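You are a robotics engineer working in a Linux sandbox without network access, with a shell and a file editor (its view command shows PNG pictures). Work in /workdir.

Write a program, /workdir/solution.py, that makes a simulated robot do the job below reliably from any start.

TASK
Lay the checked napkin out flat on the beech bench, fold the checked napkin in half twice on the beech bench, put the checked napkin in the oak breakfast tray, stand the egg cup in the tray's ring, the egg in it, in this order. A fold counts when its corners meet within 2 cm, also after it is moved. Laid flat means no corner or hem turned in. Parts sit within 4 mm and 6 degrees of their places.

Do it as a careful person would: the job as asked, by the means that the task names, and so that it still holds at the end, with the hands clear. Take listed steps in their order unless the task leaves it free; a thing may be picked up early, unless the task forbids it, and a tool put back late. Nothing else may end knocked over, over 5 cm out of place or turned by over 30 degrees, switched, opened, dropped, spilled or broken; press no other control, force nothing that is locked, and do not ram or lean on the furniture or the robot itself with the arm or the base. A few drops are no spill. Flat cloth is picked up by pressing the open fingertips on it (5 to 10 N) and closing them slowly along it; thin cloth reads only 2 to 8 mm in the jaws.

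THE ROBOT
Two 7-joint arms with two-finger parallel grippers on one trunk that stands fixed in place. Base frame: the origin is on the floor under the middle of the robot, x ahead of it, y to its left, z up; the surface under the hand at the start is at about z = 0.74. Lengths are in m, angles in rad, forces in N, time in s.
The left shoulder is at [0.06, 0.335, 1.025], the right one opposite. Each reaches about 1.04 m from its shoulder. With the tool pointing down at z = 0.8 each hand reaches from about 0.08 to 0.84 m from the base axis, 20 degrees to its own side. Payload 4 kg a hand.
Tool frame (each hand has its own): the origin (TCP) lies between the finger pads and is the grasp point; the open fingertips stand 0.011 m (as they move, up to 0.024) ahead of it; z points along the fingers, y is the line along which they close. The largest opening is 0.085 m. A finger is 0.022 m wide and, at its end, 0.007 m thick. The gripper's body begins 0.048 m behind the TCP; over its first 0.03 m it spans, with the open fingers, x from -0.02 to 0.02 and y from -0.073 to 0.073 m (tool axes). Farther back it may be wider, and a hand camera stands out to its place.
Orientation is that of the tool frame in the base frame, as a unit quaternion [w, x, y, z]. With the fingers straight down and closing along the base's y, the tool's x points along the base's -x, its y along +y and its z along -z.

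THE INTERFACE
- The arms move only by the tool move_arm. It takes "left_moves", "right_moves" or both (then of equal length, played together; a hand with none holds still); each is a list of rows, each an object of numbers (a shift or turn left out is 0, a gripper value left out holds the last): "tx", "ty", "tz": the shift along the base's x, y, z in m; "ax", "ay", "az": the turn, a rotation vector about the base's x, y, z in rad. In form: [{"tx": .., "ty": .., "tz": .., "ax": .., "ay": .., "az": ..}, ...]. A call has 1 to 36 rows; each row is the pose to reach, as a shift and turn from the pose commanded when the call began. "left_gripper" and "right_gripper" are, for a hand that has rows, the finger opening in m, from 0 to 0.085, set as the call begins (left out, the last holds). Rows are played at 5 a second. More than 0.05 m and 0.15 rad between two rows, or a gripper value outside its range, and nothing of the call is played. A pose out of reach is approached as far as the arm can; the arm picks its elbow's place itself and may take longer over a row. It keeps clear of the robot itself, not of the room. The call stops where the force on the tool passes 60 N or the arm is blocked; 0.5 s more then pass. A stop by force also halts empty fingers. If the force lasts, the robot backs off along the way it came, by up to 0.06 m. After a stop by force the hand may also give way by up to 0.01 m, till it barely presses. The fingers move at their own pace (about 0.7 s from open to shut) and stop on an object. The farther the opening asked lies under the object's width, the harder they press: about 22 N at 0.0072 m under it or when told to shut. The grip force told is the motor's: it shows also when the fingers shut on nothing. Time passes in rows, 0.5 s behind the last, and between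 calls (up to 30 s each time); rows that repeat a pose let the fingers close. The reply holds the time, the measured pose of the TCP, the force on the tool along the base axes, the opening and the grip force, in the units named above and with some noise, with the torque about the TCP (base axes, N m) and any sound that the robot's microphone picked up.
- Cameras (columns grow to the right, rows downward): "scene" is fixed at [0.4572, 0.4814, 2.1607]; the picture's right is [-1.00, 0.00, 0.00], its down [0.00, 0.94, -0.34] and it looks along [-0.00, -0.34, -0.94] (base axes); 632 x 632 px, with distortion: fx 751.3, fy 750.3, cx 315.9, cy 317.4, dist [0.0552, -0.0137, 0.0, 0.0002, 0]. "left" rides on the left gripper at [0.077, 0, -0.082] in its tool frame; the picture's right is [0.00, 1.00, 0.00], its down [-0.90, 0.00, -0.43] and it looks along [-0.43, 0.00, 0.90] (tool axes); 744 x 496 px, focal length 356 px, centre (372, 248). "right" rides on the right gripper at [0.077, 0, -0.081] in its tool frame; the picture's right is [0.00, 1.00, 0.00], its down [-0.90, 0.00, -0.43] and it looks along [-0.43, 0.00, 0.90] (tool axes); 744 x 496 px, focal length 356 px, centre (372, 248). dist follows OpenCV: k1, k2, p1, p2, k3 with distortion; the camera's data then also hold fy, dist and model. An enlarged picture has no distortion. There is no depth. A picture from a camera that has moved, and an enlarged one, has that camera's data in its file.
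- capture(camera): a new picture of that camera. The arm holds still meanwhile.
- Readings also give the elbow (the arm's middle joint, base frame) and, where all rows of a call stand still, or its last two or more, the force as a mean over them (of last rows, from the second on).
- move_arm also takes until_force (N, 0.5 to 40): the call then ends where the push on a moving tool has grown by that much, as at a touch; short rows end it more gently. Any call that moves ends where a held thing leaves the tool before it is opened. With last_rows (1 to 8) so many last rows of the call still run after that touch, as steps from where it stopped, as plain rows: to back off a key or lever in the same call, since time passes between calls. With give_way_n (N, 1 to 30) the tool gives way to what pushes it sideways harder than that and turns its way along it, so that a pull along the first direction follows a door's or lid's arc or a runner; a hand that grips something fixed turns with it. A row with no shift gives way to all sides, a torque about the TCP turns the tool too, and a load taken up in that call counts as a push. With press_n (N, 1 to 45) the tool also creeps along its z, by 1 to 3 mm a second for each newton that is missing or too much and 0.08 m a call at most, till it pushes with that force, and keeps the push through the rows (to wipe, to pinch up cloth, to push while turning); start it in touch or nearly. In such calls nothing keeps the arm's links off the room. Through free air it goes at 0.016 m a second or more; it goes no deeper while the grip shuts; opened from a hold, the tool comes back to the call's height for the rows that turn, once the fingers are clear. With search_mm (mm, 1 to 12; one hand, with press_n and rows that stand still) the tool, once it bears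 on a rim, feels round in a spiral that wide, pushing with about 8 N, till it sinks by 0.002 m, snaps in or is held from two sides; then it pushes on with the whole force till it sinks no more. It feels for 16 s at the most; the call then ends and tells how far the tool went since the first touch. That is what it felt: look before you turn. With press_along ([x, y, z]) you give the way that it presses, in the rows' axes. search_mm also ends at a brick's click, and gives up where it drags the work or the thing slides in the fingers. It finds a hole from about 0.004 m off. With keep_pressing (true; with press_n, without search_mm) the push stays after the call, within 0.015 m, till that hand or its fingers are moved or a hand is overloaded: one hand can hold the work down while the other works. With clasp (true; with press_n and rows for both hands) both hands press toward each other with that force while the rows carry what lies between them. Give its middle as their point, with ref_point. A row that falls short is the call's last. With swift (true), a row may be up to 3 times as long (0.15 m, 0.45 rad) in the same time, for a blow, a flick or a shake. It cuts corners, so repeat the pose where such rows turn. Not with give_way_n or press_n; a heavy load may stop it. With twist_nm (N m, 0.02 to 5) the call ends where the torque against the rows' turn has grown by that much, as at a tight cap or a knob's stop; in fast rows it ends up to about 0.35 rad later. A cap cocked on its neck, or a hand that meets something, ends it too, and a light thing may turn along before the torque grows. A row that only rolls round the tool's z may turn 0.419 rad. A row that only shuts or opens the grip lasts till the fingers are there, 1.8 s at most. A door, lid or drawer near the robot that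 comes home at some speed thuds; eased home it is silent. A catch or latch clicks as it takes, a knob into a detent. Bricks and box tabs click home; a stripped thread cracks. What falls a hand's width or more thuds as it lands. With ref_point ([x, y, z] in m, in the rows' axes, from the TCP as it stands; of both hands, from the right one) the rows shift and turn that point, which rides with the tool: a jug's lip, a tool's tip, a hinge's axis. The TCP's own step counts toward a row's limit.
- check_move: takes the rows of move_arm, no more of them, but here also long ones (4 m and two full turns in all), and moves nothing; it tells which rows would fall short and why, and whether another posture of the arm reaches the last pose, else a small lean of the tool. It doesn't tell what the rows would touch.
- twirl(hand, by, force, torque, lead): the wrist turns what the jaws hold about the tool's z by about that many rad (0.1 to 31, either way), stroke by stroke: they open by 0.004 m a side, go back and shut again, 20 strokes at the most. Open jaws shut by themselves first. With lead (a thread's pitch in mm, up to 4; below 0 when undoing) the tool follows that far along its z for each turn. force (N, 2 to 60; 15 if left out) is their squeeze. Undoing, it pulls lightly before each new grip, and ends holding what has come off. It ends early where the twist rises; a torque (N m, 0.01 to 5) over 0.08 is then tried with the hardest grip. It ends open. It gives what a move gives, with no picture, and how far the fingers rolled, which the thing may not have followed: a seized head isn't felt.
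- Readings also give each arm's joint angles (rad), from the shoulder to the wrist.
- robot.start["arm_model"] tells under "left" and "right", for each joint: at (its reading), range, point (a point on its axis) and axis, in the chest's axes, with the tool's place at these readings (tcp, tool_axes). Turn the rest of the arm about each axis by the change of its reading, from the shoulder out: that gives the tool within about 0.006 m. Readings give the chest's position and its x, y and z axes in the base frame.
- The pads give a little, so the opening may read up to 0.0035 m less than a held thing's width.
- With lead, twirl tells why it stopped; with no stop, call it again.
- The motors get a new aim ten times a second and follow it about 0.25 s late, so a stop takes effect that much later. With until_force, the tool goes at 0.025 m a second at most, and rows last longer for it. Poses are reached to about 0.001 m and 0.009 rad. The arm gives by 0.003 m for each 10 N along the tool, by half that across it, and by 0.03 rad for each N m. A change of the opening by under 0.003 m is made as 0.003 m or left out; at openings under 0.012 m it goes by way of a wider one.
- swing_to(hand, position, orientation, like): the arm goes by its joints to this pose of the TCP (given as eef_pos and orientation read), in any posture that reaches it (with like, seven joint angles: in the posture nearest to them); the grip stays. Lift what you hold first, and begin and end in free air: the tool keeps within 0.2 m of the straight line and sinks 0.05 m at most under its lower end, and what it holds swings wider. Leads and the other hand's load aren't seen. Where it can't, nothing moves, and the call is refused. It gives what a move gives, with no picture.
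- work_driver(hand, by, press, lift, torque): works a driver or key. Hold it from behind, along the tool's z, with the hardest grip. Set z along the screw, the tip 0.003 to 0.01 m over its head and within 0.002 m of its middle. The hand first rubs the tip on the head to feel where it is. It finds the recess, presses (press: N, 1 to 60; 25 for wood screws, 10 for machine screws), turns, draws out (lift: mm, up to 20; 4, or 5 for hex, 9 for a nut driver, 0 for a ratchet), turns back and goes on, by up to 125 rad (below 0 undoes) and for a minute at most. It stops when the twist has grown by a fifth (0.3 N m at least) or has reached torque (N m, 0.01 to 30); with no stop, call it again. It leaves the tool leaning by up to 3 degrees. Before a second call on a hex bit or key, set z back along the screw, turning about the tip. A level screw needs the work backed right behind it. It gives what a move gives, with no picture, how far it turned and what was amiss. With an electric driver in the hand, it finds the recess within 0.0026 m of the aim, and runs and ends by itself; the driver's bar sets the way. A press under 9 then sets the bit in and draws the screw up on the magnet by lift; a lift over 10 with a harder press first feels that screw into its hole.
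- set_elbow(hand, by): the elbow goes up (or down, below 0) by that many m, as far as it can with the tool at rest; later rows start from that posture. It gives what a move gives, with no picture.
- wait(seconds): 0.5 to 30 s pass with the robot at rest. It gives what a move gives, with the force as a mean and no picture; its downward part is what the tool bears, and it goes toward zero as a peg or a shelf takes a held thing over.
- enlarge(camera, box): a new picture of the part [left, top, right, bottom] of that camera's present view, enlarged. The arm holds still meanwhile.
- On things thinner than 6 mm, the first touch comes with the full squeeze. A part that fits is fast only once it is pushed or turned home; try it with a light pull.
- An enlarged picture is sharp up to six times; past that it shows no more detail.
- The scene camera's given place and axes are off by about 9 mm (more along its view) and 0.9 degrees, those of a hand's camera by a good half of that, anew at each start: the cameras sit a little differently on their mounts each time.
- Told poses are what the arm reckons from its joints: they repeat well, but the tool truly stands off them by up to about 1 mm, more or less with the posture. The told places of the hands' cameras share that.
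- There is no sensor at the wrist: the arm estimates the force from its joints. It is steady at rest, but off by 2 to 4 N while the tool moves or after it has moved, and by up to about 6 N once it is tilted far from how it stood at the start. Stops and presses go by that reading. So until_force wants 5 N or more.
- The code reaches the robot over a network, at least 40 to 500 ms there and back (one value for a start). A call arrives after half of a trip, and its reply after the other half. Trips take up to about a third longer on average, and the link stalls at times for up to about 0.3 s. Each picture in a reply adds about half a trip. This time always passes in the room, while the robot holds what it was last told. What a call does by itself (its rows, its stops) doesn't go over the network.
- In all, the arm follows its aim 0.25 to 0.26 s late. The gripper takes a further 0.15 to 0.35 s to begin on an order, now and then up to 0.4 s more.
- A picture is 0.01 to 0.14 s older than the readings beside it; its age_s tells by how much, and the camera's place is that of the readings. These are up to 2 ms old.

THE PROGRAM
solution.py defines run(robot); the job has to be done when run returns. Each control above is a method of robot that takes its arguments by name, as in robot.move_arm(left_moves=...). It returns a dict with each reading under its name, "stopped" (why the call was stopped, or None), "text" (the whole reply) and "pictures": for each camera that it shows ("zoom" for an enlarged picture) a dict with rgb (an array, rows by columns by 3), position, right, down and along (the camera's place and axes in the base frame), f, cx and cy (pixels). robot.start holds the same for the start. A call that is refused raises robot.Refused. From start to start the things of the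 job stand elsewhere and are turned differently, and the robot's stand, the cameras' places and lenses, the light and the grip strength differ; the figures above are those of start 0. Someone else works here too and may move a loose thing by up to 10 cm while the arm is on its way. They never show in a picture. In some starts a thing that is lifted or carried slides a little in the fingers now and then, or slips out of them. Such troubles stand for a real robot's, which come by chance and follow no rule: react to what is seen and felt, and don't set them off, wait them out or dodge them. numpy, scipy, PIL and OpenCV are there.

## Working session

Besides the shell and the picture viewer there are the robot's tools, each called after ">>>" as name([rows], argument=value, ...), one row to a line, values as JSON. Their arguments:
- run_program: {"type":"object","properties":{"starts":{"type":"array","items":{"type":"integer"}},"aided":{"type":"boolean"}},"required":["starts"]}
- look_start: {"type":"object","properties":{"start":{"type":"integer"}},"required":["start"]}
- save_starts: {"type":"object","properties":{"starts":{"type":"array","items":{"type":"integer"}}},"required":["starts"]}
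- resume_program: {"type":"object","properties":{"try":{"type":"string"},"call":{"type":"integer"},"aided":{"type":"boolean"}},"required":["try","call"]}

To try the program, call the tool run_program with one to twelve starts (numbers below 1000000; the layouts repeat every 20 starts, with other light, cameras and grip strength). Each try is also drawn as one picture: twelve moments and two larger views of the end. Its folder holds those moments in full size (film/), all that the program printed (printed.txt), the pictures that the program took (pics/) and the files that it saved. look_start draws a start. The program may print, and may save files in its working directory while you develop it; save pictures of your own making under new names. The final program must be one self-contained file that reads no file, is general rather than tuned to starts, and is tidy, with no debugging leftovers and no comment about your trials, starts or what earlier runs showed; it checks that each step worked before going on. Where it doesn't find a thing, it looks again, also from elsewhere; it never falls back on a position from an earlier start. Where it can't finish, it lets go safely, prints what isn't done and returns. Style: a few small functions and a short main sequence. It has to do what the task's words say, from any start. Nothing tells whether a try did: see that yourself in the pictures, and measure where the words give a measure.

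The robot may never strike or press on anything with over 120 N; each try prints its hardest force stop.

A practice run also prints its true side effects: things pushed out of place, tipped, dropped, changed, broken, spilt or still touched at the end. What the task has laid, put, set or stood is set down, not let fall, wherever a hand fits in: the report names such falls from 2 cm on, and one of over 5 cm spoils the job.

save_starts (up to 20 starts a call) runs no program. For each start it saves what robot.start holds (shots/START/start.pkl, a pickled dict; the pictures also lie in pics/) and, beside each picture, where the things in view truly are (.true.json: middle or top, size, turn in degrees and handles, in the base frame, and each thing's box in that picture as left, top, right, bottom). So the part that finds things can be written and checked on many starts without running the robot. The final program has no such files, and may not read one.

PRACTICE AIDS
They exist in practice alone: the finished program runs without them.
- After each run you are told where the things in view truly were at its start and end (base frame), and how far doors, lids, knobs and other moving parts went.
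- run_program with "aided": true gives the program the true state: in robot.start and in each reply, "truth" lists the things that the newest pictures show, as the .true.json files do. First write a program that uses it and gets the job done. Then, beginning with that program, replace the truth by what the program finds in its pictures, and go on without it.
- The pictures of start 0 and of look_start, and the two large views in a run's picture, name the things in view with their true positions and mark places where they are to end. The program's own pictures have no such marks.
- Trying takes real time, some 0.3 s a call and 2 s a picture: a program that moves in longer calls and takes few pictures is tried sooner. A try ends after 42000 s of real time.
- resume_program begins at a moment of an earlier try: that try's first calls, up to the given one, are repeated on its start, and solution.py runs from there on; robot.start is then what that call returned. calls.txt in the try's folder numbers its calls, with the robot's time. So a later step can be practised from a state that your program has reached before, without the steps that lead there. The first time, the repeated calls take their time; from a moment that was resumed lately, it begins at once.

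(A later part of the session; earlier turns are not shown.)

View /tmp/b.png

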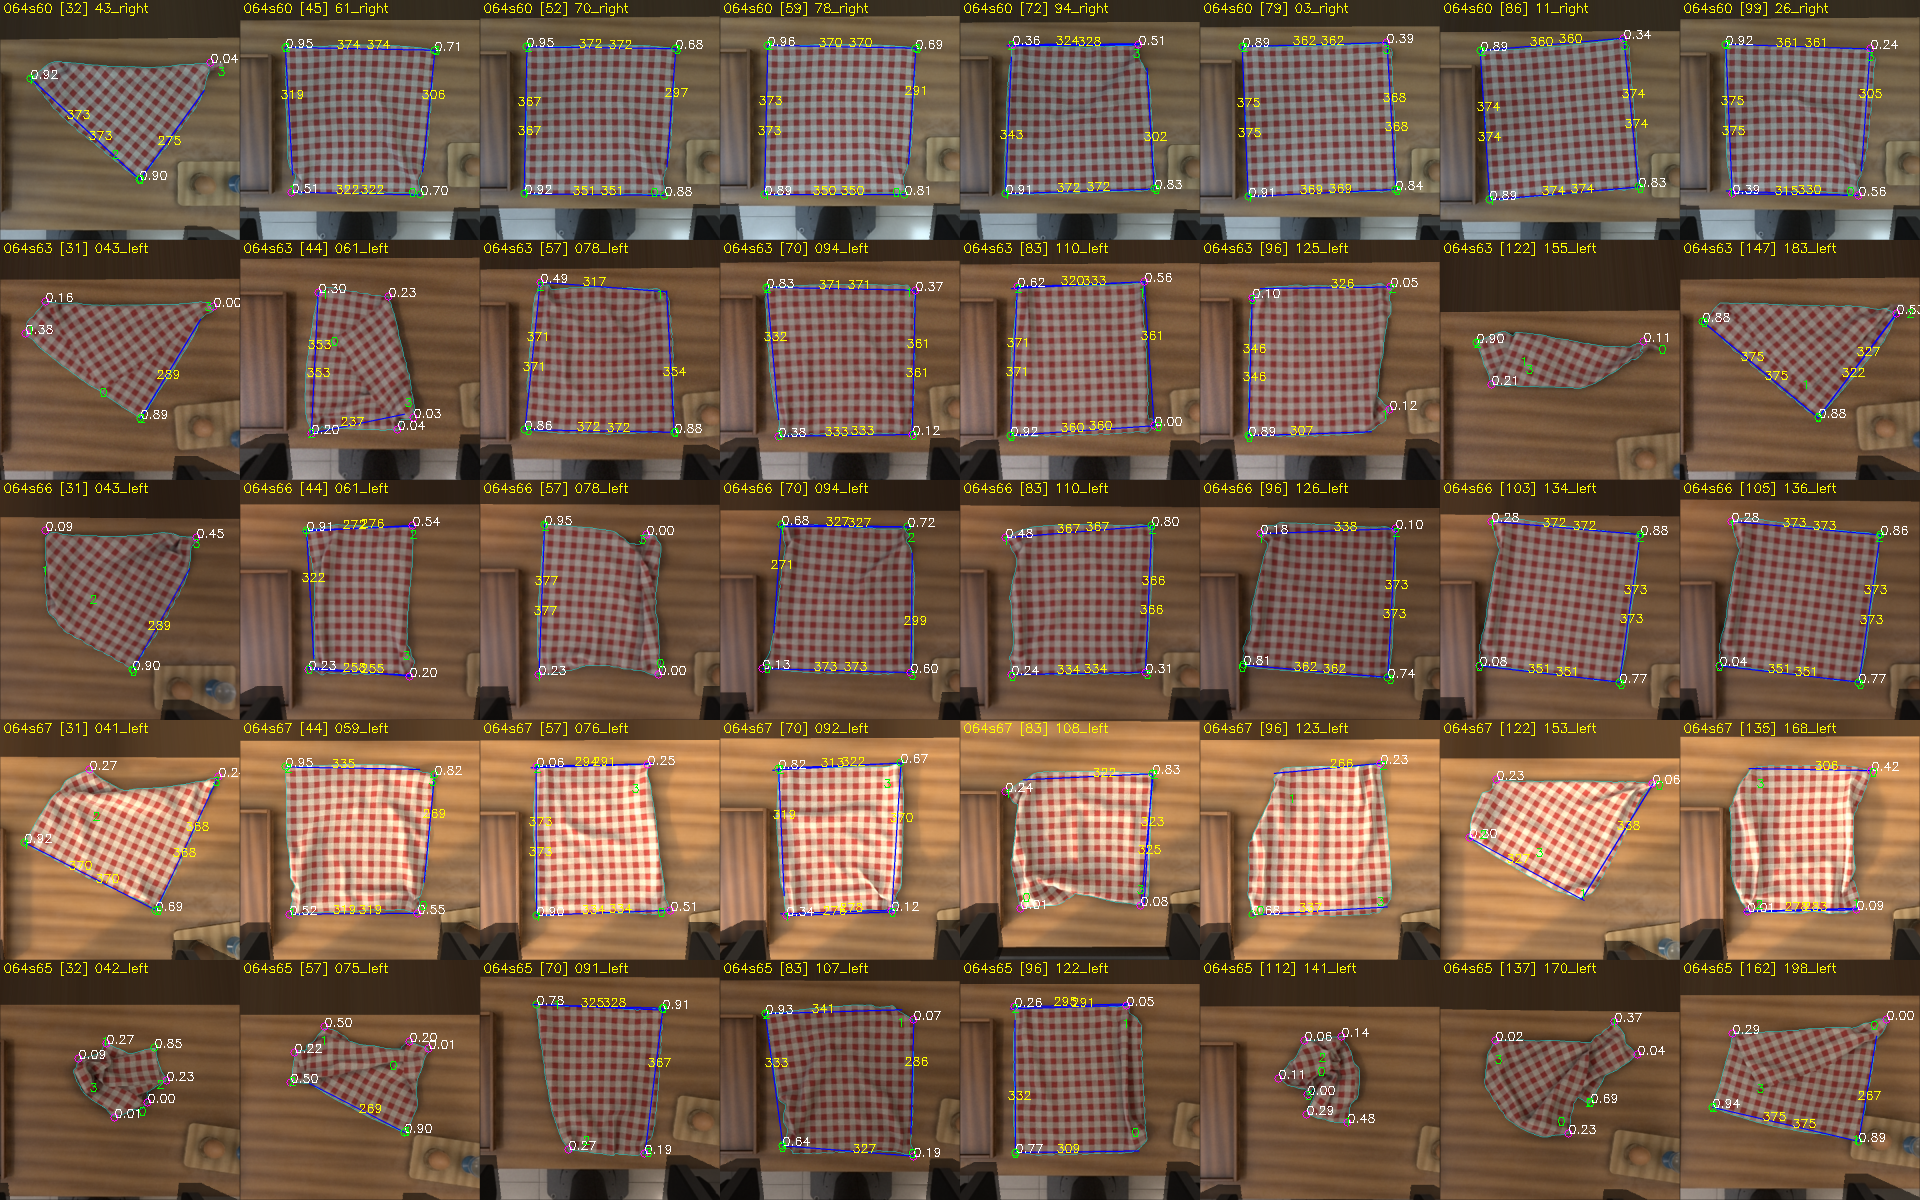

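```bash
cd /workdir; SZ=270 python3 dev/sv.py 7 0.13 'fold_again|middle_spots' 064_start60 064_start61 064_start62 064_start68 064_start69 064_start70; cp /tmp/a.png /tmp/b.png; for s in 60 61 62 68 69 70; do echo == $s; grep -n "fold_again\|middle_spots" runs/064_start$s/log.txt | grep camera | cut -c1-70; done; sed -n '/^\[94\]/,/^\[133\]/p' runs/064_start61/log.txt | sed 's/real=[0-9]* //; s/ q7 [-0-9.]*//g; s/_moves//g' | cut -c1-250
```

```text
== 60
241:[121] middle_spots>close_look>look t=275.8 real=1793 {'camera': 'l
243:[122] middle_spots>close_look>look t=275.8 real=1794 {'camera': 'r
273:[137] middle_spots>close_look>look t=312.6 real=2016 {'camera': 'l
275:[138] middle_spots>close_look>look t=312.6 real=2017 {'camera': 'r
295:[148] fold_again>look t=329.4 real=2148 {'camera': 'right'}  
== 61
159:[80] middle_spots>close_look>look t=205.3 real=1481 {'camera': 'le
161:[81] middle_spots>close_look>look t=205.3 real=1483 {'camera': 'ri
191:[96] middle_spots>close_look>look t=244.8 real=1709 {'camera': 'le
193:[97] middle_spots>close_look>look t=244.8 real=1711 {'camera': 'ri
213:[107] fold_again>look t=260.3 real=1820 {'camera': 'right'}  
== 62
105:[53] middle_spots>close_look>look t=131.7 real=901 {'camera': 'lef
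107:[54] middle_spots>close_look>look t=131.7 real=903 {'camera': 'rig
137:[69] middle_spots>close_look>look t=170.6 real=1177 {'camera': 'le
139:[70] middle_spots>close_look>look t=170.6 real=1179 {'camera': 'ri
159:[80] fold_again>look t=185.8 real=1285 {'camera': 'right'}  
== 68
157:[79] middle_spots>close_look>look t=177.3 real=1363 {'camera': 'le
159:[80] middle_spots>close_look>look t=177.3 real=1364 {'camera': 'ri
189:[95] middle_spots>close_look>look t=213.7 real=1568 {'camera': 'le
191:[96] middle_spots>close_look>look t=213.7 real=1570 {'camera': 'ri
211:[106] fold_again>look t=226.6 real=1657 {'camera': 'right'}  
== 69
175:[88] middle_spots>close_look>look t=211.2 real=1380 {'camera': 'le
177:[89] middle_spots>close_look>look t=211.2 real=1382 {'camera': 'ri
207:[104] middle_spots>close_look>look t=253.2 real=1620 {'camera': 'l
209:[105] middle_spots>close_look>look t=253.2 real=1622 {'camera': 'r
229:[115] fold_again>look t=272.8 real=1760 {'camera': 'right'}  
== 70
131:[66] middle_spots>close_look>look t=160.3 real=1250 {'camera': 'le
133:[67] middle_spots>close_look>look t=160.3 real=1252 {'camera': 'ri
163:[82] middle_spots>close_look>look t=199.6 real=1479 {'camera': 'le
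165:[83] middle_spots>close_look>look t=199.6 real=1481 {'camera': 'ri
185:[93] fold_again>look t=219.3 real=1632 {'camera': 'right'}  
[94] survey>look_at>look t=237.7 {'camera': 'left'}  
      NAPKIN [[462, -107, 741], [458, 266, 742], [458, 265, 741], [463, -110, 741]] 0.51 0.747
[95] close_look>travel>go t=244.8 {'left': 27, 'right': 27, 'left_gripper': 0.085, 'right_gripper': 0.085}  l [0.6277, 0.0788, 0.877] F[-0.7, 0.2, 0.6] o0.0853 g0.0 | r [0.471, 0.0788, 0.8773] F[1.8, 0.0, 1.5] o0.0853 g0.0
      NAPKIN [[462, -107, 741], [458, 266, 742], [458, 265, 741], [463, -110, 741]] 0.51 0.747
[96] middle_spots>close_look>look t=244.8 {'camera': 'left'}  
      NAPKIN [[462, -107, 741], [458, 266, 742], [458, 265, 741], [463, -110, 741]] 0.51 0.747
[97] middle_spots>close_look>look t=244.8 {'camera': 'right'}  
      NAPKIN [[462, -107, 741], [458, 266, 742], [458, 265, 741], [463, -110, 741]] 0.51 0.747
[98] fold_again>go t=247.2 {'left': 2, 'right': 2}  l [0.5736, 0.0781, 0.8795] F[0.3, 1.9, 1.3] o0.0853 g0.1 | r [0.4317, 0.0781, 0.8782] F[1.2, -0.1, 2.9] o0.0853 g0.1
      NAPKIN [[462, -107, 741], [458, 266, 742], [458, 265, 741], [463, -110, 741]] 0.51 0.747
[99] pinch>travel>go t=250.3 {'left': 6, 'left_gripper': 0.029}  l [0.5733, 0.0782, 0.7997] F[-0.1, 1.7, 1.8] o0.0296 g0.1 | r [0.432, 0.0781, 0.8779] F[1.2, -0.1, 2.9] o0.0853 g0.1
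      NAPKIN [[462, -107, 741], [458, 266, 742], [458, 265, 741], [463, -110, 741]] 0.51 0.747
[100] fold_again>pinch>go t=251.3 {'left': 1}  l [0.5741, 0.0773, 0.7701] F[0.7, 1.6, 3.4] o0.0296 g0.0 | r [0.4319, 0.0781, 0.8779] F[1.2, 0.1, 3.0] o0.0853 g0.1
      NAPKIN [[462, -107, 741], [458, 266, 742], [458, 265, 741], [463, -110, 741]] 0.51 0.747
[101] fold_again>pinch>still t=252.9 {'left': 4, 'press_n': 9}  l [0.5734, 0.0769, 0.7668] F[-1.3, 2.7, 8.2] o0.0296 g0.7 | r [0.4319, 0.0781, 0.8779] F[1.3, 0.1, 2.9] o0.0853 g0.0
      NAPKIN [[462, -107, 741], [458, 266, 742], [458, 265, 741], [463, -110, 741]] 0.51 0.748
[102] fold_again>pinch t=254.6 {'left': 1, 'press_n': 9, 'left_gripper': 0.019333333333333334}  l [0.5738, 0.0764, 0.7673] F[-0.6, 1.9, 9.2] o0.0172 g0.8 | r [0.4319, 0.0781, 0.8779] F[1.3, 0.1, 2.9] o0.0853 g0.0
      NAPKIN [[466, -105, 741], [465, 262, 742], [465, 261, 741], [467, -107, 741]] 0.5 0.764
[103] fold_again>pinch t=256.0 {'left': 1, 'press_n': 9, 'left_gripper': 0.009666666666666667}  l [0.5737, 0.0762, 0.767] F[0.5, 0.7, 9.7] o0.0072 g2.2 | r [0.4319, 0.0781, 0.8779] F[1.3, 0.0, 2.9] o0.0853 g0.0
      NAPKIN [[475, -103, 741], [473, 260, 742], [472, 260, 741], [476, -106, 741]] 0.48 0.781
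[104] fold_again>pinch t=257.5 {'left': 1, 'press_n': 9, 'left_gripper': 0.0}  l [0.5733, 0.0756, 0.7671] F[0.5, -0.5, 9.9] o0.002 g26.1 | r [0.4319, 0.0781, 0.8779] F[1.3, 0.0, 2.9] o0.0853 g0.0
      NAPKIN [[477, -101, 741], [479, 257, 742], [479, 257, 741], [478, -104, 741]] 0.46 0.781
[105] pinch>lift>go t=258.9 {'left': 3, 'left_gripper': 0.0}  l [0.5716, 0.0775, 0.7927] F[0.3, 0.9, 1.1] o0.002 g26.0 | r [0.432, 0.0781, 0.8778] F[1.3, 0.0, 2.9] o0.0853 g0.0
      NAPKIN [[482, -99, 741], [481, 258, 742], [480, 258, 741], [484, -102, 741]] 0.45 0.803
[106] fold_again>go t=260.3 {'left': 3}  l [0.5885, 0.0778, 0.8107] F[0.3, 3.0, 1.1] o0.002 g25.8 | r [0.432, 0.0781, 0.8779] F[1.3, 0.0, 2.9] o0.0853 g0.0
      NAPKIN [[490, -86, 741], [485, 241, 742], [485, 241, 741], [491, -89, 741]] 0.42 0.817
[107] fold_again>look t=260.3 {'camera': 'right'}  
      NAPKIN [[490, -86, 741], [485, 241, 742], [485, 241, 741], [491, -89, 741]] 0.42 0.817
[108] pinch>travel>go t=263.5 {'right': 6, 'right_gripper': 0.039}  l [0.5888, 0.0779, 0.8108] F[-0.2, 2.4, 2.5] o0.002 g26.1 | r [0.4909, 0.066, 0.7973] F[0.2, 0.8, 1.3] o0.0388 g0.0
      NAPKIN [[490, -86, 741], [485, 241, 742], [485, 241, 741], [491, -89, 741]] 0.42 0.817
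[109] fold_again>pinch>go t=264.6 {'right': 1}  l [0.5888, 0.0778, 0.8106] F[0.6, 2.1, 2.4] o0.002 g26.3 | r [0.4895, 0.0655, 0.7688] F[1.2, 0.1, 2.2] o0.0388 g0.1
      NAPKIN [[490, -86, 741], [485, 241, 742], [485, 241, 741], [491, -88, 741]] 0.42 0.817
[110] fold_again>pinch>still t=266.2 {'right': 4, 'press_n': 9}  l [0.5886, 0.0778, 0.8107] F[0.4, 1.9, 2.2] o0.002 g25.9 | r [0.4905, 0.0656, 0.7646] F[0.8, -0.8, 8.1] o0.0392 g0.7
      NAPKIN [[490, -86, 741], [486, 240, 742], [485, 240, 741], [491, -88, 741]] 0.42 0.817
[111] fold_again>pinch t=267.7 {'right': 1, 'press_n': 9, 'right_gripper': 0.026}  l [0.5887, 0.0778, 0.8107] F[0.3, 1.9, 2.4] o0.002 g26.4 | r [0.4915, 0.066, 0.7656] F[1.8, 0.9, 10.0] o0.0256 g1.5
      NAPKIN [[487, -79, 741], [486, 240, 742], [485, 240, 741], [488, -81, 741]] 0.42 0.817
[112] fold_again>pinch t=269.3 {'right': 1, 'press_n': 9, 'right_gripper': 0.013}  l [0.5887, 0.0778, 0.8107] F[0.4, 2.2, 2.2] o0.002 g26.4 | r [0.4912, 0.0656, 0.7661] F[1.5, 0.6, 8.4] o0.0108 g1.2
      NAPKIN [[483, -71, 741], [486, 240, 742], [485, 240, 741], [483, -74, 741]] 0.41 0.817
[113] fold_again>pinch t=275.2 {'right': 1, 'press_n': 9, 'right_gripper': 0.0}  l [0.5886, 0.0778, 0.8107] F[0.2, 2.0, 2.2] o0.002 g26.7 | r [0.4914, 0.0657, 0.766] F[0.0, -0.2, 9.1] o0.0036 g7.0
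      NAPKIN [[482, -69, 741], [486, 240, 742], [485, 240, 741], [482, -72, 741]] 0.41 0.817
[114] pinch>lift>go t=276.2 {'right': 1, 'right_gripper': 0.0}  l [0.5887, 0.0778, 0.8106] F[0.4, 1.9, 2.0] o0.002 g25.9 | r [0.4903, 0.0648, 0.767] F[1.2, 0.7, 2.5] o0.0032 g6.9
      NAPKIN [[482, -69, 741], [486, 240, 742], [485, 240, 741], [482, -72, 741]] 0.41 0.817
[115] fold_again>go t=277.8 {'left': 3}  l [0.5796, 0.0781, 0.7685] F[-0.9, 2.2, 4.1] o0.002 g26.3 | r [0.4901, 0.0649, 0.767] F[1.2, 0.5, 2.4] o0.0032 g6.5
      NAPKIN [[482, -69, 741], [486, 242, 742], [485, 242, 741], [482, -72, 741]] 0.41 0.784
[116] fold_again>still t=279.4 {'left': 1, 'left_gripper': 0.039}  l [0.5795, 0.0781, 0.7689] F[-0.5, 1.1, 2.9] o0.0392 g0.0 | r [0.4901, 0.0649, 0.767] F[1.2, 0.6, 2.4] o0.0032 g6.5
      NAPKIN [[481, -69, 741], [486, 243, 742], [485, 242, 741], [482, -72, 741]] 0.41 0.783
[117] pinch>travel>go t=281.9 {'left': 8, 'left_gripper': 0.039}  l [0.6295, 0.0776, 0.7979] F[0.6, 2.0, 2.2] o0.0392 g0.0 | r [0.4901, 0.0649, 0.767] F[1.5, 0.7, 2.9] o0.0032 g6.7
      NAPKIN [[481, -69, 741], [486, 243, 742], [485, 242, 741], [482, -72, 741]] 0.42 0.78
[118] fold_again>pinch>go t=283.1 {'left': 1}  l [0.6296, 0.0788, 0.7674] F[-0.4, -0.2, 1.4] o0.0392 g0.0 | r [0.49, 0.0649, 0.767] F[1.1, 0.8, 3.0] o0.0032 g6.6
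      NAPKIN [[481, -69, 741], [486, 243, 742], [485, 242, 741], [482, -72, 741]] 0.42 0.78
[119] fold_again>pinch>still t=284.8 {'left': 4, 'press_n': 9}  l [0.6299, 0.0782, 0.7644] F[-1.7, 0.7, 7.8] o0.0396 g0.7 | r [0.49, 0.0649, 0.767] F[1.1, 0.9, 2.9] o0.0032 g5.8
      NAPKIN [[481, -69, 741], [486, 243, 742], [485, 242, 741], [482, -72, 741]] 0.42 0.775
[120] fold_again>pinch t=286.7 {'left': 1, 'press_n': 9, 'left_gripper': 0.026}  l [0.6306, 0.0773, 0.7656] F[0.5, 1.0, 9.3] o0.0248 g1.0 | r [0.4899, 0.0649, 0.767] F[1.1, 0.9, 3.0] o0.0032 g6.7
      NAPKIN [[482, -70, 741], [494, 245, 742], [493, 245, 741], [483, -72, 741]] 0.41 0.775
[121] fold_again>pinch t=289.1 {'left': 1, 'press_n': 9, 'left_gripper': 0.013}  l [0.6302, 0.0771, 0.766] F[1.4, 0.5, 8.5] o0.0128 g1.5 | r [0.49, 0.0649, 0.767] F[1.2, 0.9, 3.0] o0.0032 g6.9
      NAPKIN [[484, -70, 741], [501, 246, 742], [500, 246, 741], [485, -73, 741]] 0.41 0.775
[122] fold_again>pinch t=294.9 {'left': 1, 'press_n': 9, 'left_gripper': 0.0}  l [0.6304, 0.0769, 0.766] F[0.1, 0.3, 8.3] o0.0052 g5.9 | r [0.49, 0.0649, 0.767] F[1.2, 0.8, 3.0] o0.0032 g6.9
      NAPKIN [[487, -70, 741], [505, 244, 742], [504, 244, 741], [488, -73, 741]] 0.4 0.776
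[123] pinch>lift>go t=296.0 {'left': 1, 'left_gripper': 0.0}  l [0.6297, 0.0781, 0.7665] F[1.0, 0.1, 3.4] o0.0048 g5.3 | r [0.49, 0.0649, 0.767] F[1.2, 0.8, 3.1] o0.0032 g6.3
      NAPKIN [[488, -70, 741], [505, 245, 742], [504, 244, 741], [489, -73, 741]] 0.4 0.776
[124] fold_again>lift>go t=297.2 {'left': 2, 'right': 2}  l [0.6284, 0.0794, 0.7904] F[1.0, 0.7, 0.6] o0.0048 g4.1 | r [0.4894, 0.0645, 0.7926] F[0.7, -1.1, 1.6] o0.0032 g6.7
      NAPKIN [[488, -67, 741], [505, 245, 742], [504, 245, 741], [489, -70, 741]] 0.39 0.8
[125] fold_again>drape>go t=300.3 {'left': 11, 'right': 11}  l [0.6084, -0.0425, 0.9702] F[-0.8, 0.3, 0.9] o0.0048 g4.4 | r [0.467, -0.0429, 0.9697] F[2.5, -0.4, 1.8] o0.0032 g6.5
      NAPKIN [[450, -53, 816], [517, -27, 753], [519, -30, 748], [452, -52, 808]] 0.08 0.98
[126] fold_again>drape>go t=304.4 {'left': 15, 'right': 15}  l [0.6094, 0.2363, 0.7683] F[1.3, 1.3, 1.5] o0.0048 g4.3 | r [0.4618, 0.2322, 0.769] F[1.5, 1.0, 2.4] o0.0032 g6.3
      NAPKIN [[447, 89, 742], [508, 45, 741], [517, 31, 741], [448, 90, 741]] 0.27 0.777
[127] drape>release>still t=306.1 {'left': 1, 'right': 1, 'left_gripper': 0.04, 'right_gripper': 0.04}  l [0.6097, 0.2366, 0.7691] F[0.8, 1.3, 1.8] o0.04 g0.0 | r [0.4622, 0.2318, 0.7689] F[2.0, 0.9, 2.6] o0.04 g0.1
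      NAPKIN [[448, 87, 741], [508, 45, 741], [517, 31, 741], [448, 88, 741]] 0.28 0.77
[128] release>lift>go t=307.6 {'left': 3, 'right': 3}  l [0.6088, 0.2371, 0.8182] F[1.4, 2.4, 0.4] o0.0396 g0.0 | r [0.4624, 0.231, 0.8189] F[1.6, 0.9, 0.5] o0.04 g0.1
      NAPKIN [[448, 87, 741], [508, 45, 741], [517, 31, 741], [448, 88, 741]] 0.29 0.765
[129] look_at>travel>go t=313.8 {'left': 27, 'right': 27, 'left_gripper': 0.085, 'right_gripper': 0.085}  l [0.4616, 0.136, 1.0038] F[0.3, -0.2, -0.1] o0.0853 g0.0 | r [0.4198, -0.4798, 1.0442] F[1.7, 0.2, 1.0] o0.0853 g0.1
      NAPKIN [[448, 87, 741], [508, 45, 741], [517, 31, 741], [448, 88, 741]] 0.29 0.765
[130] survey>look_at>look t=313.8 {'camera': 'left'}  
      NAPKIN [[448, 87, 741], [508, 45, 741], [517, 31, 741], [448, 88, 741]] 0.29 0.765
[131] look_at>travel>go t=317.2 {'left': 9, 'right': 9, 'left_gripper': 0.085, 'right_gripper': 0.085}  l [0.4852, 0.1511, 1.2422] F[0.8, 0.9, 0.6] o0.0853 g0.0 | r [0.4199, -0.4796, 1.0442] F[1.1, 0.4, 1.1] o0.0853 g0.0
      NAPKIN [[448, 87, 741], [508, 45, 741], [517, 31, 741], [448, 88, 741]] 0.29 0.765
[132] survey>look_at>look t=317.2 {'camera': 'left'}  
      NAPKIN [[448, 87, 741], [508, 45, 741], [517, 31, 741], [448, 88, 741]] 0.29 0.765
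[133] open_out>travel>go t=322.5 {'left': 17, 'right': 17, 'left_gripper': 0.085, 'right_gripper': 0.085}  l [0.4199, 0.4799, 1.0445] F[-0.6, 1.0, 0.2] o0.0853 g0.0 | r [0.4711, 0.113, 0.8774] F[0.5, -0.3, 1.6] o0.0853 g0.1
```

View /tmp/b.png

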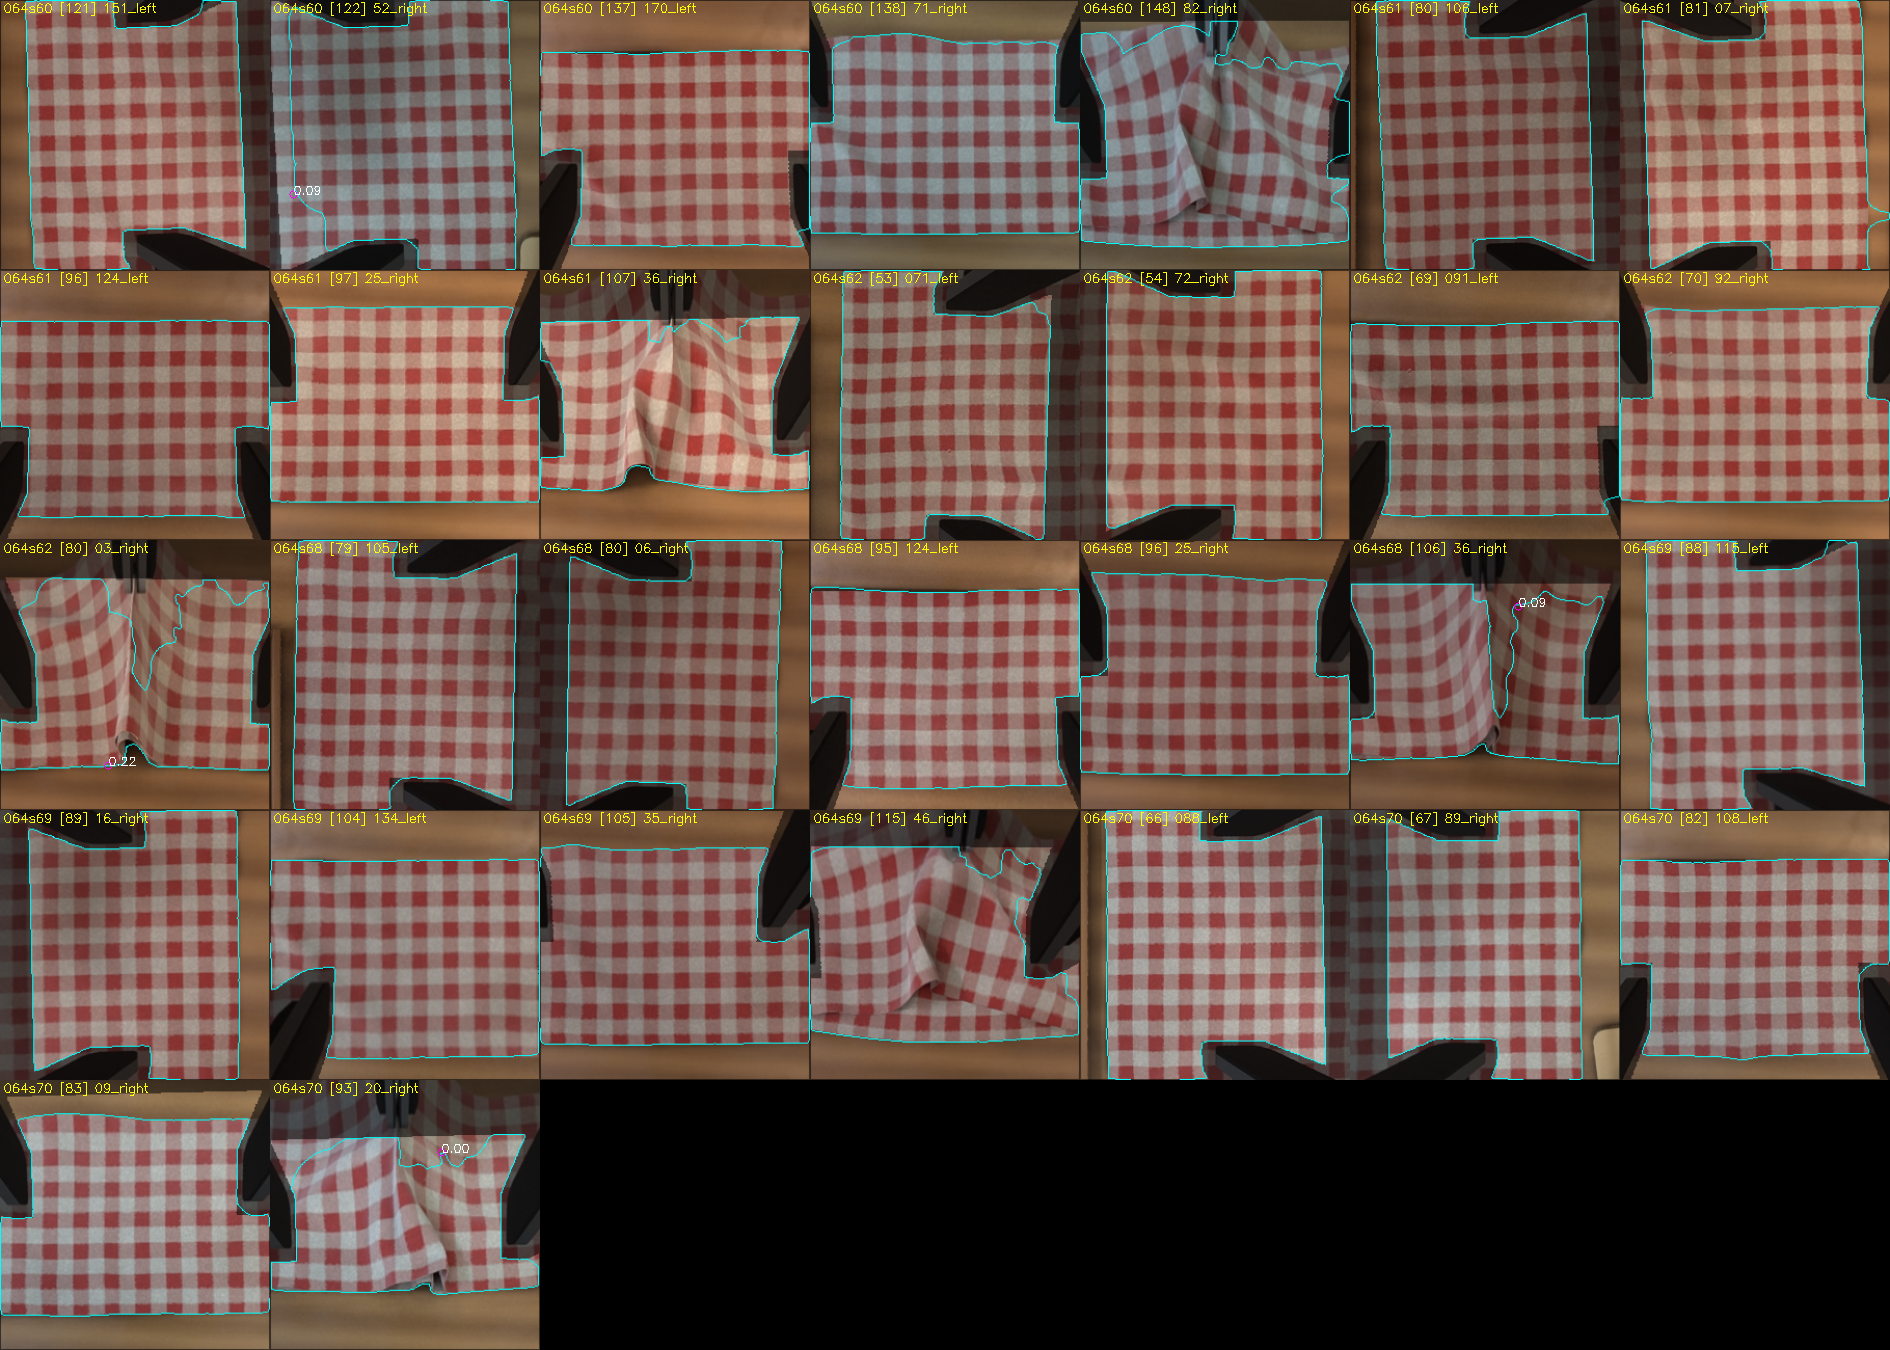

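```bash
cd /workdir; ls runs | tr '\n' ' ' | sed 's/_start/s/g'; echo; for f in dev/e*.py dev/x[1-7].py; do echo "== $f $(wc -l <$f): $(grep -h '^def ' $f | sed 's/def //; s/(.*//' | tr '\n' ' ')"; done; cat dev/x5.py | head -70
```

```text
002s0 003s0 003s4 003s9 004s1 004s14 004s15 004s19 004s3 004s7 005s0 005s14 005s17 005s4 005s7 005s9 006s0 006s1 006s14 006s17 006s19 006s2 006s3 006s9 007s0 008s0 009s0 010s0 011s0 012s14 013s14 014s14 015s14 016s14 017s14 018s14 019s14 020s14 021s14 022s14 023s14 024s14 025s14 026s14 027s0 027s1 027s12 027s14 027s17 027s19 027s2 027s3 027s4 027s5 027s7 027s9 028s14 029s14 030s14 031s14 032s14 033s14 034s14 035s20 035s21 035s22 035s23 035s24 035s25 035s27 035s29 035s32 035s34 035s37 035s39 036s14 037s14 038s14 039s14 040s14 041s14 042s14 043s14 044s14 045s14 046s14 047s14 048s14 049s14 050s14 051s14 052s14 053s14 054s14 055s14 056s14 057s14 058s14 059s14 060s14 061s14 062s40 062s41 062s43 062s44 062s47 062s49 062s51 062s59 063s40 063s42 063s44 063s45 063s46 063s47 063s48 063s50 063s52 063s53 063s58 063s59 064s60 064s61 064s62 064s63 064s64 064s65 064s66 064s67 064s68 064s69 064s70 064s71 
== dev/e1.py 32: run 
== dev/e10.py 65: grab pair rel variants run 
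== dev/e11.py 30: slot trial run 
== dev/e2.py 22: run 
== dev/e3.py 41: run 
== dev/e4.py 40: run 
== dev/e5.py 102: hem_spots lay_flat fold run 
== dev/e6.py 61: rel grab fold run 
== dev/e7.py 54: grab pair drape run 
== dev/e8.py 41: rel grab fold run 
== dev/e9.py 60: rel grab spread zig run 
== dev/x1.py 47: pinch_unloaded carry run 
== dev/x2.py 51: middles tell across along_pinch run 
== dev/x3.py 35: closed_corner side_view snap run 
== dev/x4.py 44: fold_edge carry run 
== dev/x5.py 29: tell rolled grab run 
== dev/x6.py 35: tell rolled ruck run 
== dev/x7.py 34: tell shut run 

def tell(tag, arms, K0, hands=('right',)):
    zoom(hands); print(tag, str(((K() - K0)[:, :2] * 1000).round().astype(int).tolist()).replace(', ', ' '), [(arms.opening(h), arms.reply[h + '_grip_force']) for h in HANDS], R.truth['checked napkin']['top_z'])

def rolled(p, roll, inset):
    inward = -unit(p[3])
    return np.r_[p[:2] + (inset - 0.016) * inward, p[2] + 0.011 * abs(roll), p[3], roll * inward]

def grab(arms, spots, o, roll, inset, n, rows, step, press):
    K0 = K(); spots['right'] = rolled(spots['right'], roll, inset); out = unit(spots['left'][3])
    arms.travel({h: raised(p, 0.03) for h, p in spots.items()}, o); arms.go(spots); arms.still(spots, 4, press_n=press)
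    arms.play({h: [moved(arms.aim[h], s * out) for s in (0.005, 0.01)] for h in spots}, press_n=press); tell('drawn', arms, K0)
    for i in range(n - 1, -1, -1):
        arms.play({h: [moved(arms.aim[h], (s + 1) * step * out) for s in range(rows)] for h in spots}, i / n * o, press_n=press)
        if n < 6 or i % 2 == 0: tell(round(i / n * o, 3), arms, K0)
    arms.lift(spots, 0.03, 0.0, 0.015); tell('up', arms, K0, HANDS)

def run(robot):
    arms, site = resumed(robot, (0.403, 0.373, -0.007), (0.309, -0.287, -0.147)); k = slot()
    v = {0: (0.039, 0.05, 0.014, 6, 2, 0.004, 8), 1: (0.039, 0.05, 0.014, 1, 5, 0.01, 8), 2: (0.039, 0.15, 0.012, 3, 3, 0.005, 8)}[k]; print('variant', k, v)
    cloth = see_napkin(arms.look('left'), (0.46, 0.03), 0.3)
    nl, nr, fr, fl = cloth.four_tips()
    grab(arms, middle_spots(arms, cloth, {'left': (fr, fl), 'right': (nl, nr)}, 0.016), *v)
    go = arms.go
    def told(*a, **kw):
        go(*a, **kw); arms.look('right'); rel('drape', arms); arms.go = go
    arms.go = told
    drape(arms, np.array([site.napkin_place()[0], site.y + 0.15]), unit(np.pi / 2), HALVES)
    arms.look_at(np.array([0.44, 0.1]), 0.22); rel('fold 2')
```

View /workdir/runs/064_start62/film.png

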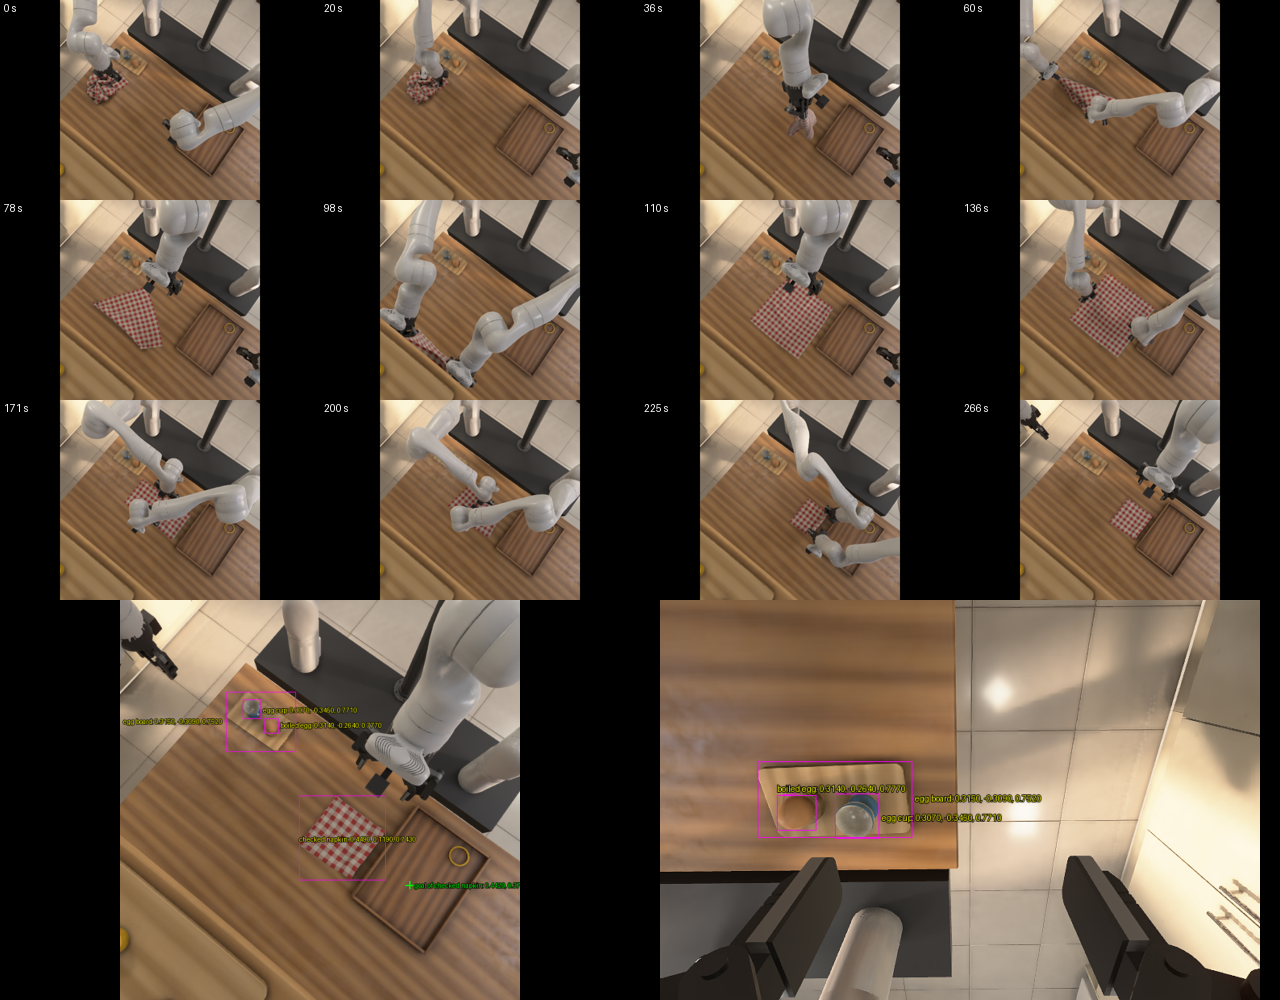

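```bash
cd /workdir; cat dev/e8.py; for r in 012 013 014 015 016 017 018 019 020 021 022; do echo "== $r"; grep -v '^ ' runs/${r}_start14/printed.txt | cut -c1-170 | tail -7; done
```

```text
def rel(b, hands, tag):
    for h in hands: b.cap(h)
    K = corners(b); s = ''
    for h in hands:
        p = b.pos(h); d = K - p; i = np.argsort(np.linalg.norm(d, axis=1))[:2]
        s += f" {h[0]} o{b.last[h + '_opening']} " + str([(int(j), (d[j] * 1000).round().astype(int).tolist()) for j in sorted(i)])
    print('  ', tag, s)

def grab(b, S, op, tag):
    pinch(b, S, op, press=9)
    up(b, list(S), 0.03, grip=0.0, step=0.015)
    rel(b, S, tag)

def fold(b, hands, dest, peak, leans, u, z_end=0.004):
    start = {h: b.cmd[h].copy() for h in hands}
    way = []
    for f, z in ((0.08, 0.045), (0.25, 0.65 * peak), (0.42, peak), (0.58, peak), (0.8, 0.5 * peak), (0.94, 0.02), (1.0, z_end)):
        way.append({h: P(start[h][:2] + f * (dest[h] - start[h][:2]), 0.765 + z, start[h][3], start[h][4:] + f * (np.array(leans[h]) - start[h][4:])) for h in hands})
    b.go(**via(*way), step=0.025, tag='fold', grip=0.0, hold=1)
    rel(b, hands, 'down')
    b.still(hands, 1, grip=0.05)
    s = {h: b.cmd[h].copy() for h in hands}
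    at = lambda d, z: {h: s[h] + [*(d * u), z, 0, 0, 0] for h in hands}
    b.go(**at(0, 0.035), step=0.02)
    rel(b, hands, 'open')
    b.go(**at(-0.035, 0.035), grip=0.0, hold=3)
    b.go(**via(at(-0.035, -0.001), at(0.028, -0.001), at(0.028, 0.04)), step=0.012)
    rel(b, hands, 'swept')
    up(b, hands, 0.05)

def run(robot):
    b = Bot(robot)
    K = corners(b, 'right'); show(b, 'flat')
    far = K[np.argsort(K[:, 0])[2:]]; far = far[np.argsort(-far[:, 1])]
    near = K[np.argsort(K[:, 0])[:2]]; near = near[np.argsort(-near[:, 1])]
    S, n = hem_spots(far[0], far[1], np.array([-1.0, 0]), side=0.017, inset=0.018)
    grab(b, S, 0.03, 'f1')
    T, n = hem_spots(near[0], near[1], np.array([1.0, 0]), side=0.01, inset=0.031)
    fold(b, list(S), {h: T[h][:2] for h in T}, 0.12, {'left': (0, 0), 'right': (0, 0)}, -n)
    b.go(left=P((0.45, 0.45), 1.05, 0.0), right=P((0.48, 0.03), 1.02, 0), grip=0.085)
    b.cap('right'); show(b, 'fold1')
== 012
flat [[338, 213, 742], [694, 214, 744], [678, -161, 741], [315, -133, 745]] 0.96 0.754
pinch 0.03 {'left': (0.0021, 14.1), 'right': (0.0018, 18.5)}
fold1 [[276, 222, 741], [327, 199, 758], [294, -138, 754], [265, -142, 741]] 0.51 0.759
== 013
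hang [[289, 200, 1109], [291, 217, 800], [305, -152, 780], [274, -144, 1089]] 0.08 1.125
lower [[529, 200, 899], [341, 217, 741], [340, -138, 741], [514, -144, 879]] 0.54 0.915
fold1 [[386, 221, 742], [335, 225, 741], [350, -139, 741], [384, -118, 741]] 0.48 0.77
pinch 0.044 {'right': (0.0038, 7.8), 'left': (0.0021, 26.2)}
hang [[410, 250, 1109], [521, 245, 965], [496, 219, 741], [336, 242, 814]] 0.09 1.137
lower [[412, -2, 891], [512, 48, 759], [499, 212, 741], [342, 157, 749]] 0.33 0.926
fold2 [[463, 157, 743], [523, 60, 742], [504, 240, 741], [330, 126, 748]] 0.31 0.776
== 014
hang [[571, 111, 777], [545, 107, 766], [588, 119, 760], [586, 103, 746]] 0.07 0.951
down [[507, 110, 741], [485, 109, 742], [534, 120, 741], [547, 101, 741]] 0.25 0.767
fold2 [[505, 108, 741], [484, 107, 743], [533, 117, 741], [546, 98, 741]] 0.27 0.766
{'right': 0.0073, 'left': 0.0038} regrip [[498, 110, 741], [477, 109, 743], [507, 132, 741], [535, 100, 741]] 0.24 0.793
hang [[567, 456, 783], [558, 446, 769], [564, 481, 799], [562, 429, 750]] 0.07 0.961
down [[514, 460, 747], [516, 453, 747], [519, 477, 747], [552, 420, 747]] 0.26 0.774
tray [[501, 467, 747], [500, 461, 747], [508, 483, 747], [546, 435, 747]] 0.28 0.776
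== 015
fold2 [[363, -34, 743], [339, -25, 742], [343, -31, 741], [351, -28, 741]] 0.26 0.764
edge [0.43668196 0.16474734]
pinch 0.05 {'left': (0.0059, 3.3)}
{'left': 0.0021} carry [[361, -9, 744], [337, -17, 742], [343, -30, 741], [351, -26, 741]] 0.24 0.785
over [[404, 179, 743], [377, 161, 742], [444, 23, 742], [446, 29, 741]] 0.27 0.84
in [[419, 302, 749], [393, 281, 749], [470, 168, 742], [472, 169, 741]] 0.28 0.784
tray [[419, 301, 749], [393, 281, 749], [470, 168, 742], [472, 169, 741]] 0.29 0.78
== 016
steep mean [391, -56, 742] [[9, -13, 0], [-31, 31, -1], [7, -7, 1], [14, -11, -1]] [0.0028, 0.0032]
shal+p mean [378, -56, 742] [[10, -11, 2], [-29, 32, -2], [6, -10, 0], [12, -11, -2]] [0.0024, 0.0032]
shal-p mean [402, -54, 742] [[4, -11, 2], [-33, 30, -1], [9, -8, 0], [19, -12, -1]] [0.0024, 0.0032]
backf mean [389, -53, 742] [[7, -11, 0], [-28, 31, -1], [6, -9, 0], [16, -11, -1]] [0.0024, 0.0035]
fast mean [382, -55, 742] [[9, -11, 2], [-29, 32, -1], [6, -9, 0], [15, -11, -1]] [0.0024, 0.0032]
shallow mean [390, -54, 742] [[8, -11, 1], [-30, 34, -1], [6, -9, 0], [17, -12, -1]] [0.0028, 0.0035]
fold2 [[393, -57, 743], [357, -11, 741], [391, -53, 742], [402, -57, 741]] 0.27 0.764
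== 017
over [0, 0, 0, 0] [(0.0553, -0.1, -0.02, 0.7681), (0.0553, 1.3, 0.3, 0.7678)]
press [0, 0, 0, 0] [(0.056, 9.3, 0.25, 0.7617), (0.0556, 7.1, 0.33, 0.7631)]
shut [-5, -5, 11, 13] [(0.0374, 9.7, -0.01, 0.7646), (0.0381, 11.1, 0.14, 0.7659)]
shut [-15, -13, 21, 24] [(0.0189, 8.8, 0.16, 0.7659), (0.0178, 9.4, 0.02, 0.7673)]
shut [-34, -14, 27, 30] [(0.0038, 8.0, -0.03, 0.7658), (0.0028, 10.5, 0.02, 0.7675)]
up [-35, -11, 38, 42] [(0.0038, -0.3, -0.04, 0.7906), (0.0028, -1.5, 0.28, 0.7925)]
20:43:30
== 018
over [0, 0, 0, 0] [(0.0553, 0.3, 0.29, 0.7678), (0.0553, 0.6, 0.36, 0.7676)]
press [0, 0, 0, 1] [(0.0567, 17.5, 0.27, 0.7614), (0.0577, 20.0, -0.01, 0.7624)]
shut [-5, -6, 10, 12] [(0.0381, 21.8, 0.09, 0.7644), (0.0388, 20.6, 0.04, 0.7657)]
shut [-14, -12, 20, 21] [(0.0189, 20.1, 0.55, 0.7657), (0.0203, 20.7, -0.02, 0.7672)]
shut [-32, -14, 28, 31] [(0.0024, 19.6, 0.33, 0.7658), (0.0032, 22.1, -0.03, 0.7671)]
up [-35, -10, 32, 36] [(0.0024, -0.5, -0.08, 0.7836), (0.0028, -1.0, 0.28, 0.7857)]
20:46:44
== 019
over [0, 0, 0, 0] [(0.0553, 0.3, 0.22, 0.7676), (0.0553, 0.9, 0.35, 0.7682)]
press [0, 0, 0, 0] [(0.0556, 6.5, 0.16, 0.761), (0.056, 9.0, 0.34, 0.7617)]
shut [-7, -7, 10, 12] [(0.0374, 11.1, -0.17, 0.7636), (0.0374, 9.5, 0.23, 0.7647)]
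shut [-14, -14, 18, 20] [(0.0192, 8.8, 0.27, 0.7653), (0.0196, 9.0, 0.13, 0.766)]
shut [-35, -19, 17, 18] [(0.0028, 9.1, 0.04, 0.765), (0.0038, 8.0, 0.15, 0.766)]
up [-38, -22, 19, 21] [(0.0024, -0.6, -0.01, 0.791), (0.0038, -1.9, 0.28, 0.7913)]
20:49:59
== 020
22 [-13, -12, 17, 19] [(0.022, 0.7654), (0.022, 0.7662)]
18 [-16, -14, 17, 19] [(0.0189, 0.7655), (0.0189, 0.7665)]
14 [-17, -16, 19, 21] [(0.014, 0.7657), (0.0147, 0.7665)]
10 [-18, -17, 20, 22] [(0.0109, 0.7657), (0.0119, 0.7668)]
6 [-21, -19, 21, 25] [(0.0059, 0.7655), (0.0091, 0.7672)]
0 [-31, -19, 26, 30] [(0.0021, 0.7653), (0.0032, 0.7666)]
up [-48, -36, 36, 43] [(0.0021, 0.811), (0.0032, 0.813)]
== 021
([55, 37, 18, 0], 8, 0.013, 0.013, (0.05, 0.05), 0)
37 [-8, -8, 10, 11] [(0.0371, 0.7642), (0.0374, 0.765)]
18 [-16, -12, 19, 20] [(0.0178, 0.7657), (0.0171, 0.7666)]
0 [-29, -15, 23, 36] [(0.0024, 0.7667), (0.0032, 0.7696)]
up [-50, -36, 39, 52] [(0.0024, 0.8172), (0.0032, 0.8182)]
== 022
([36, 24, 12, 0], 8, 0.013, 0.013, (0.05, 0.05))
24 [-5, -5, 4, 8] [(0.0245, 0.7652), (0.0241, 0.7661)]
12 [-9, -8, 7, 14] [(0.0123, 0.7655), (0.0119, 0.7664)]
0 [-14, -10, 7, 16] [(0.0038, 0.7654), (0.0028, 0.7663)]
up [-31, -25, 20, 31] [(0.0038, 0.8097), (0.0021, 0.8127)]
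```

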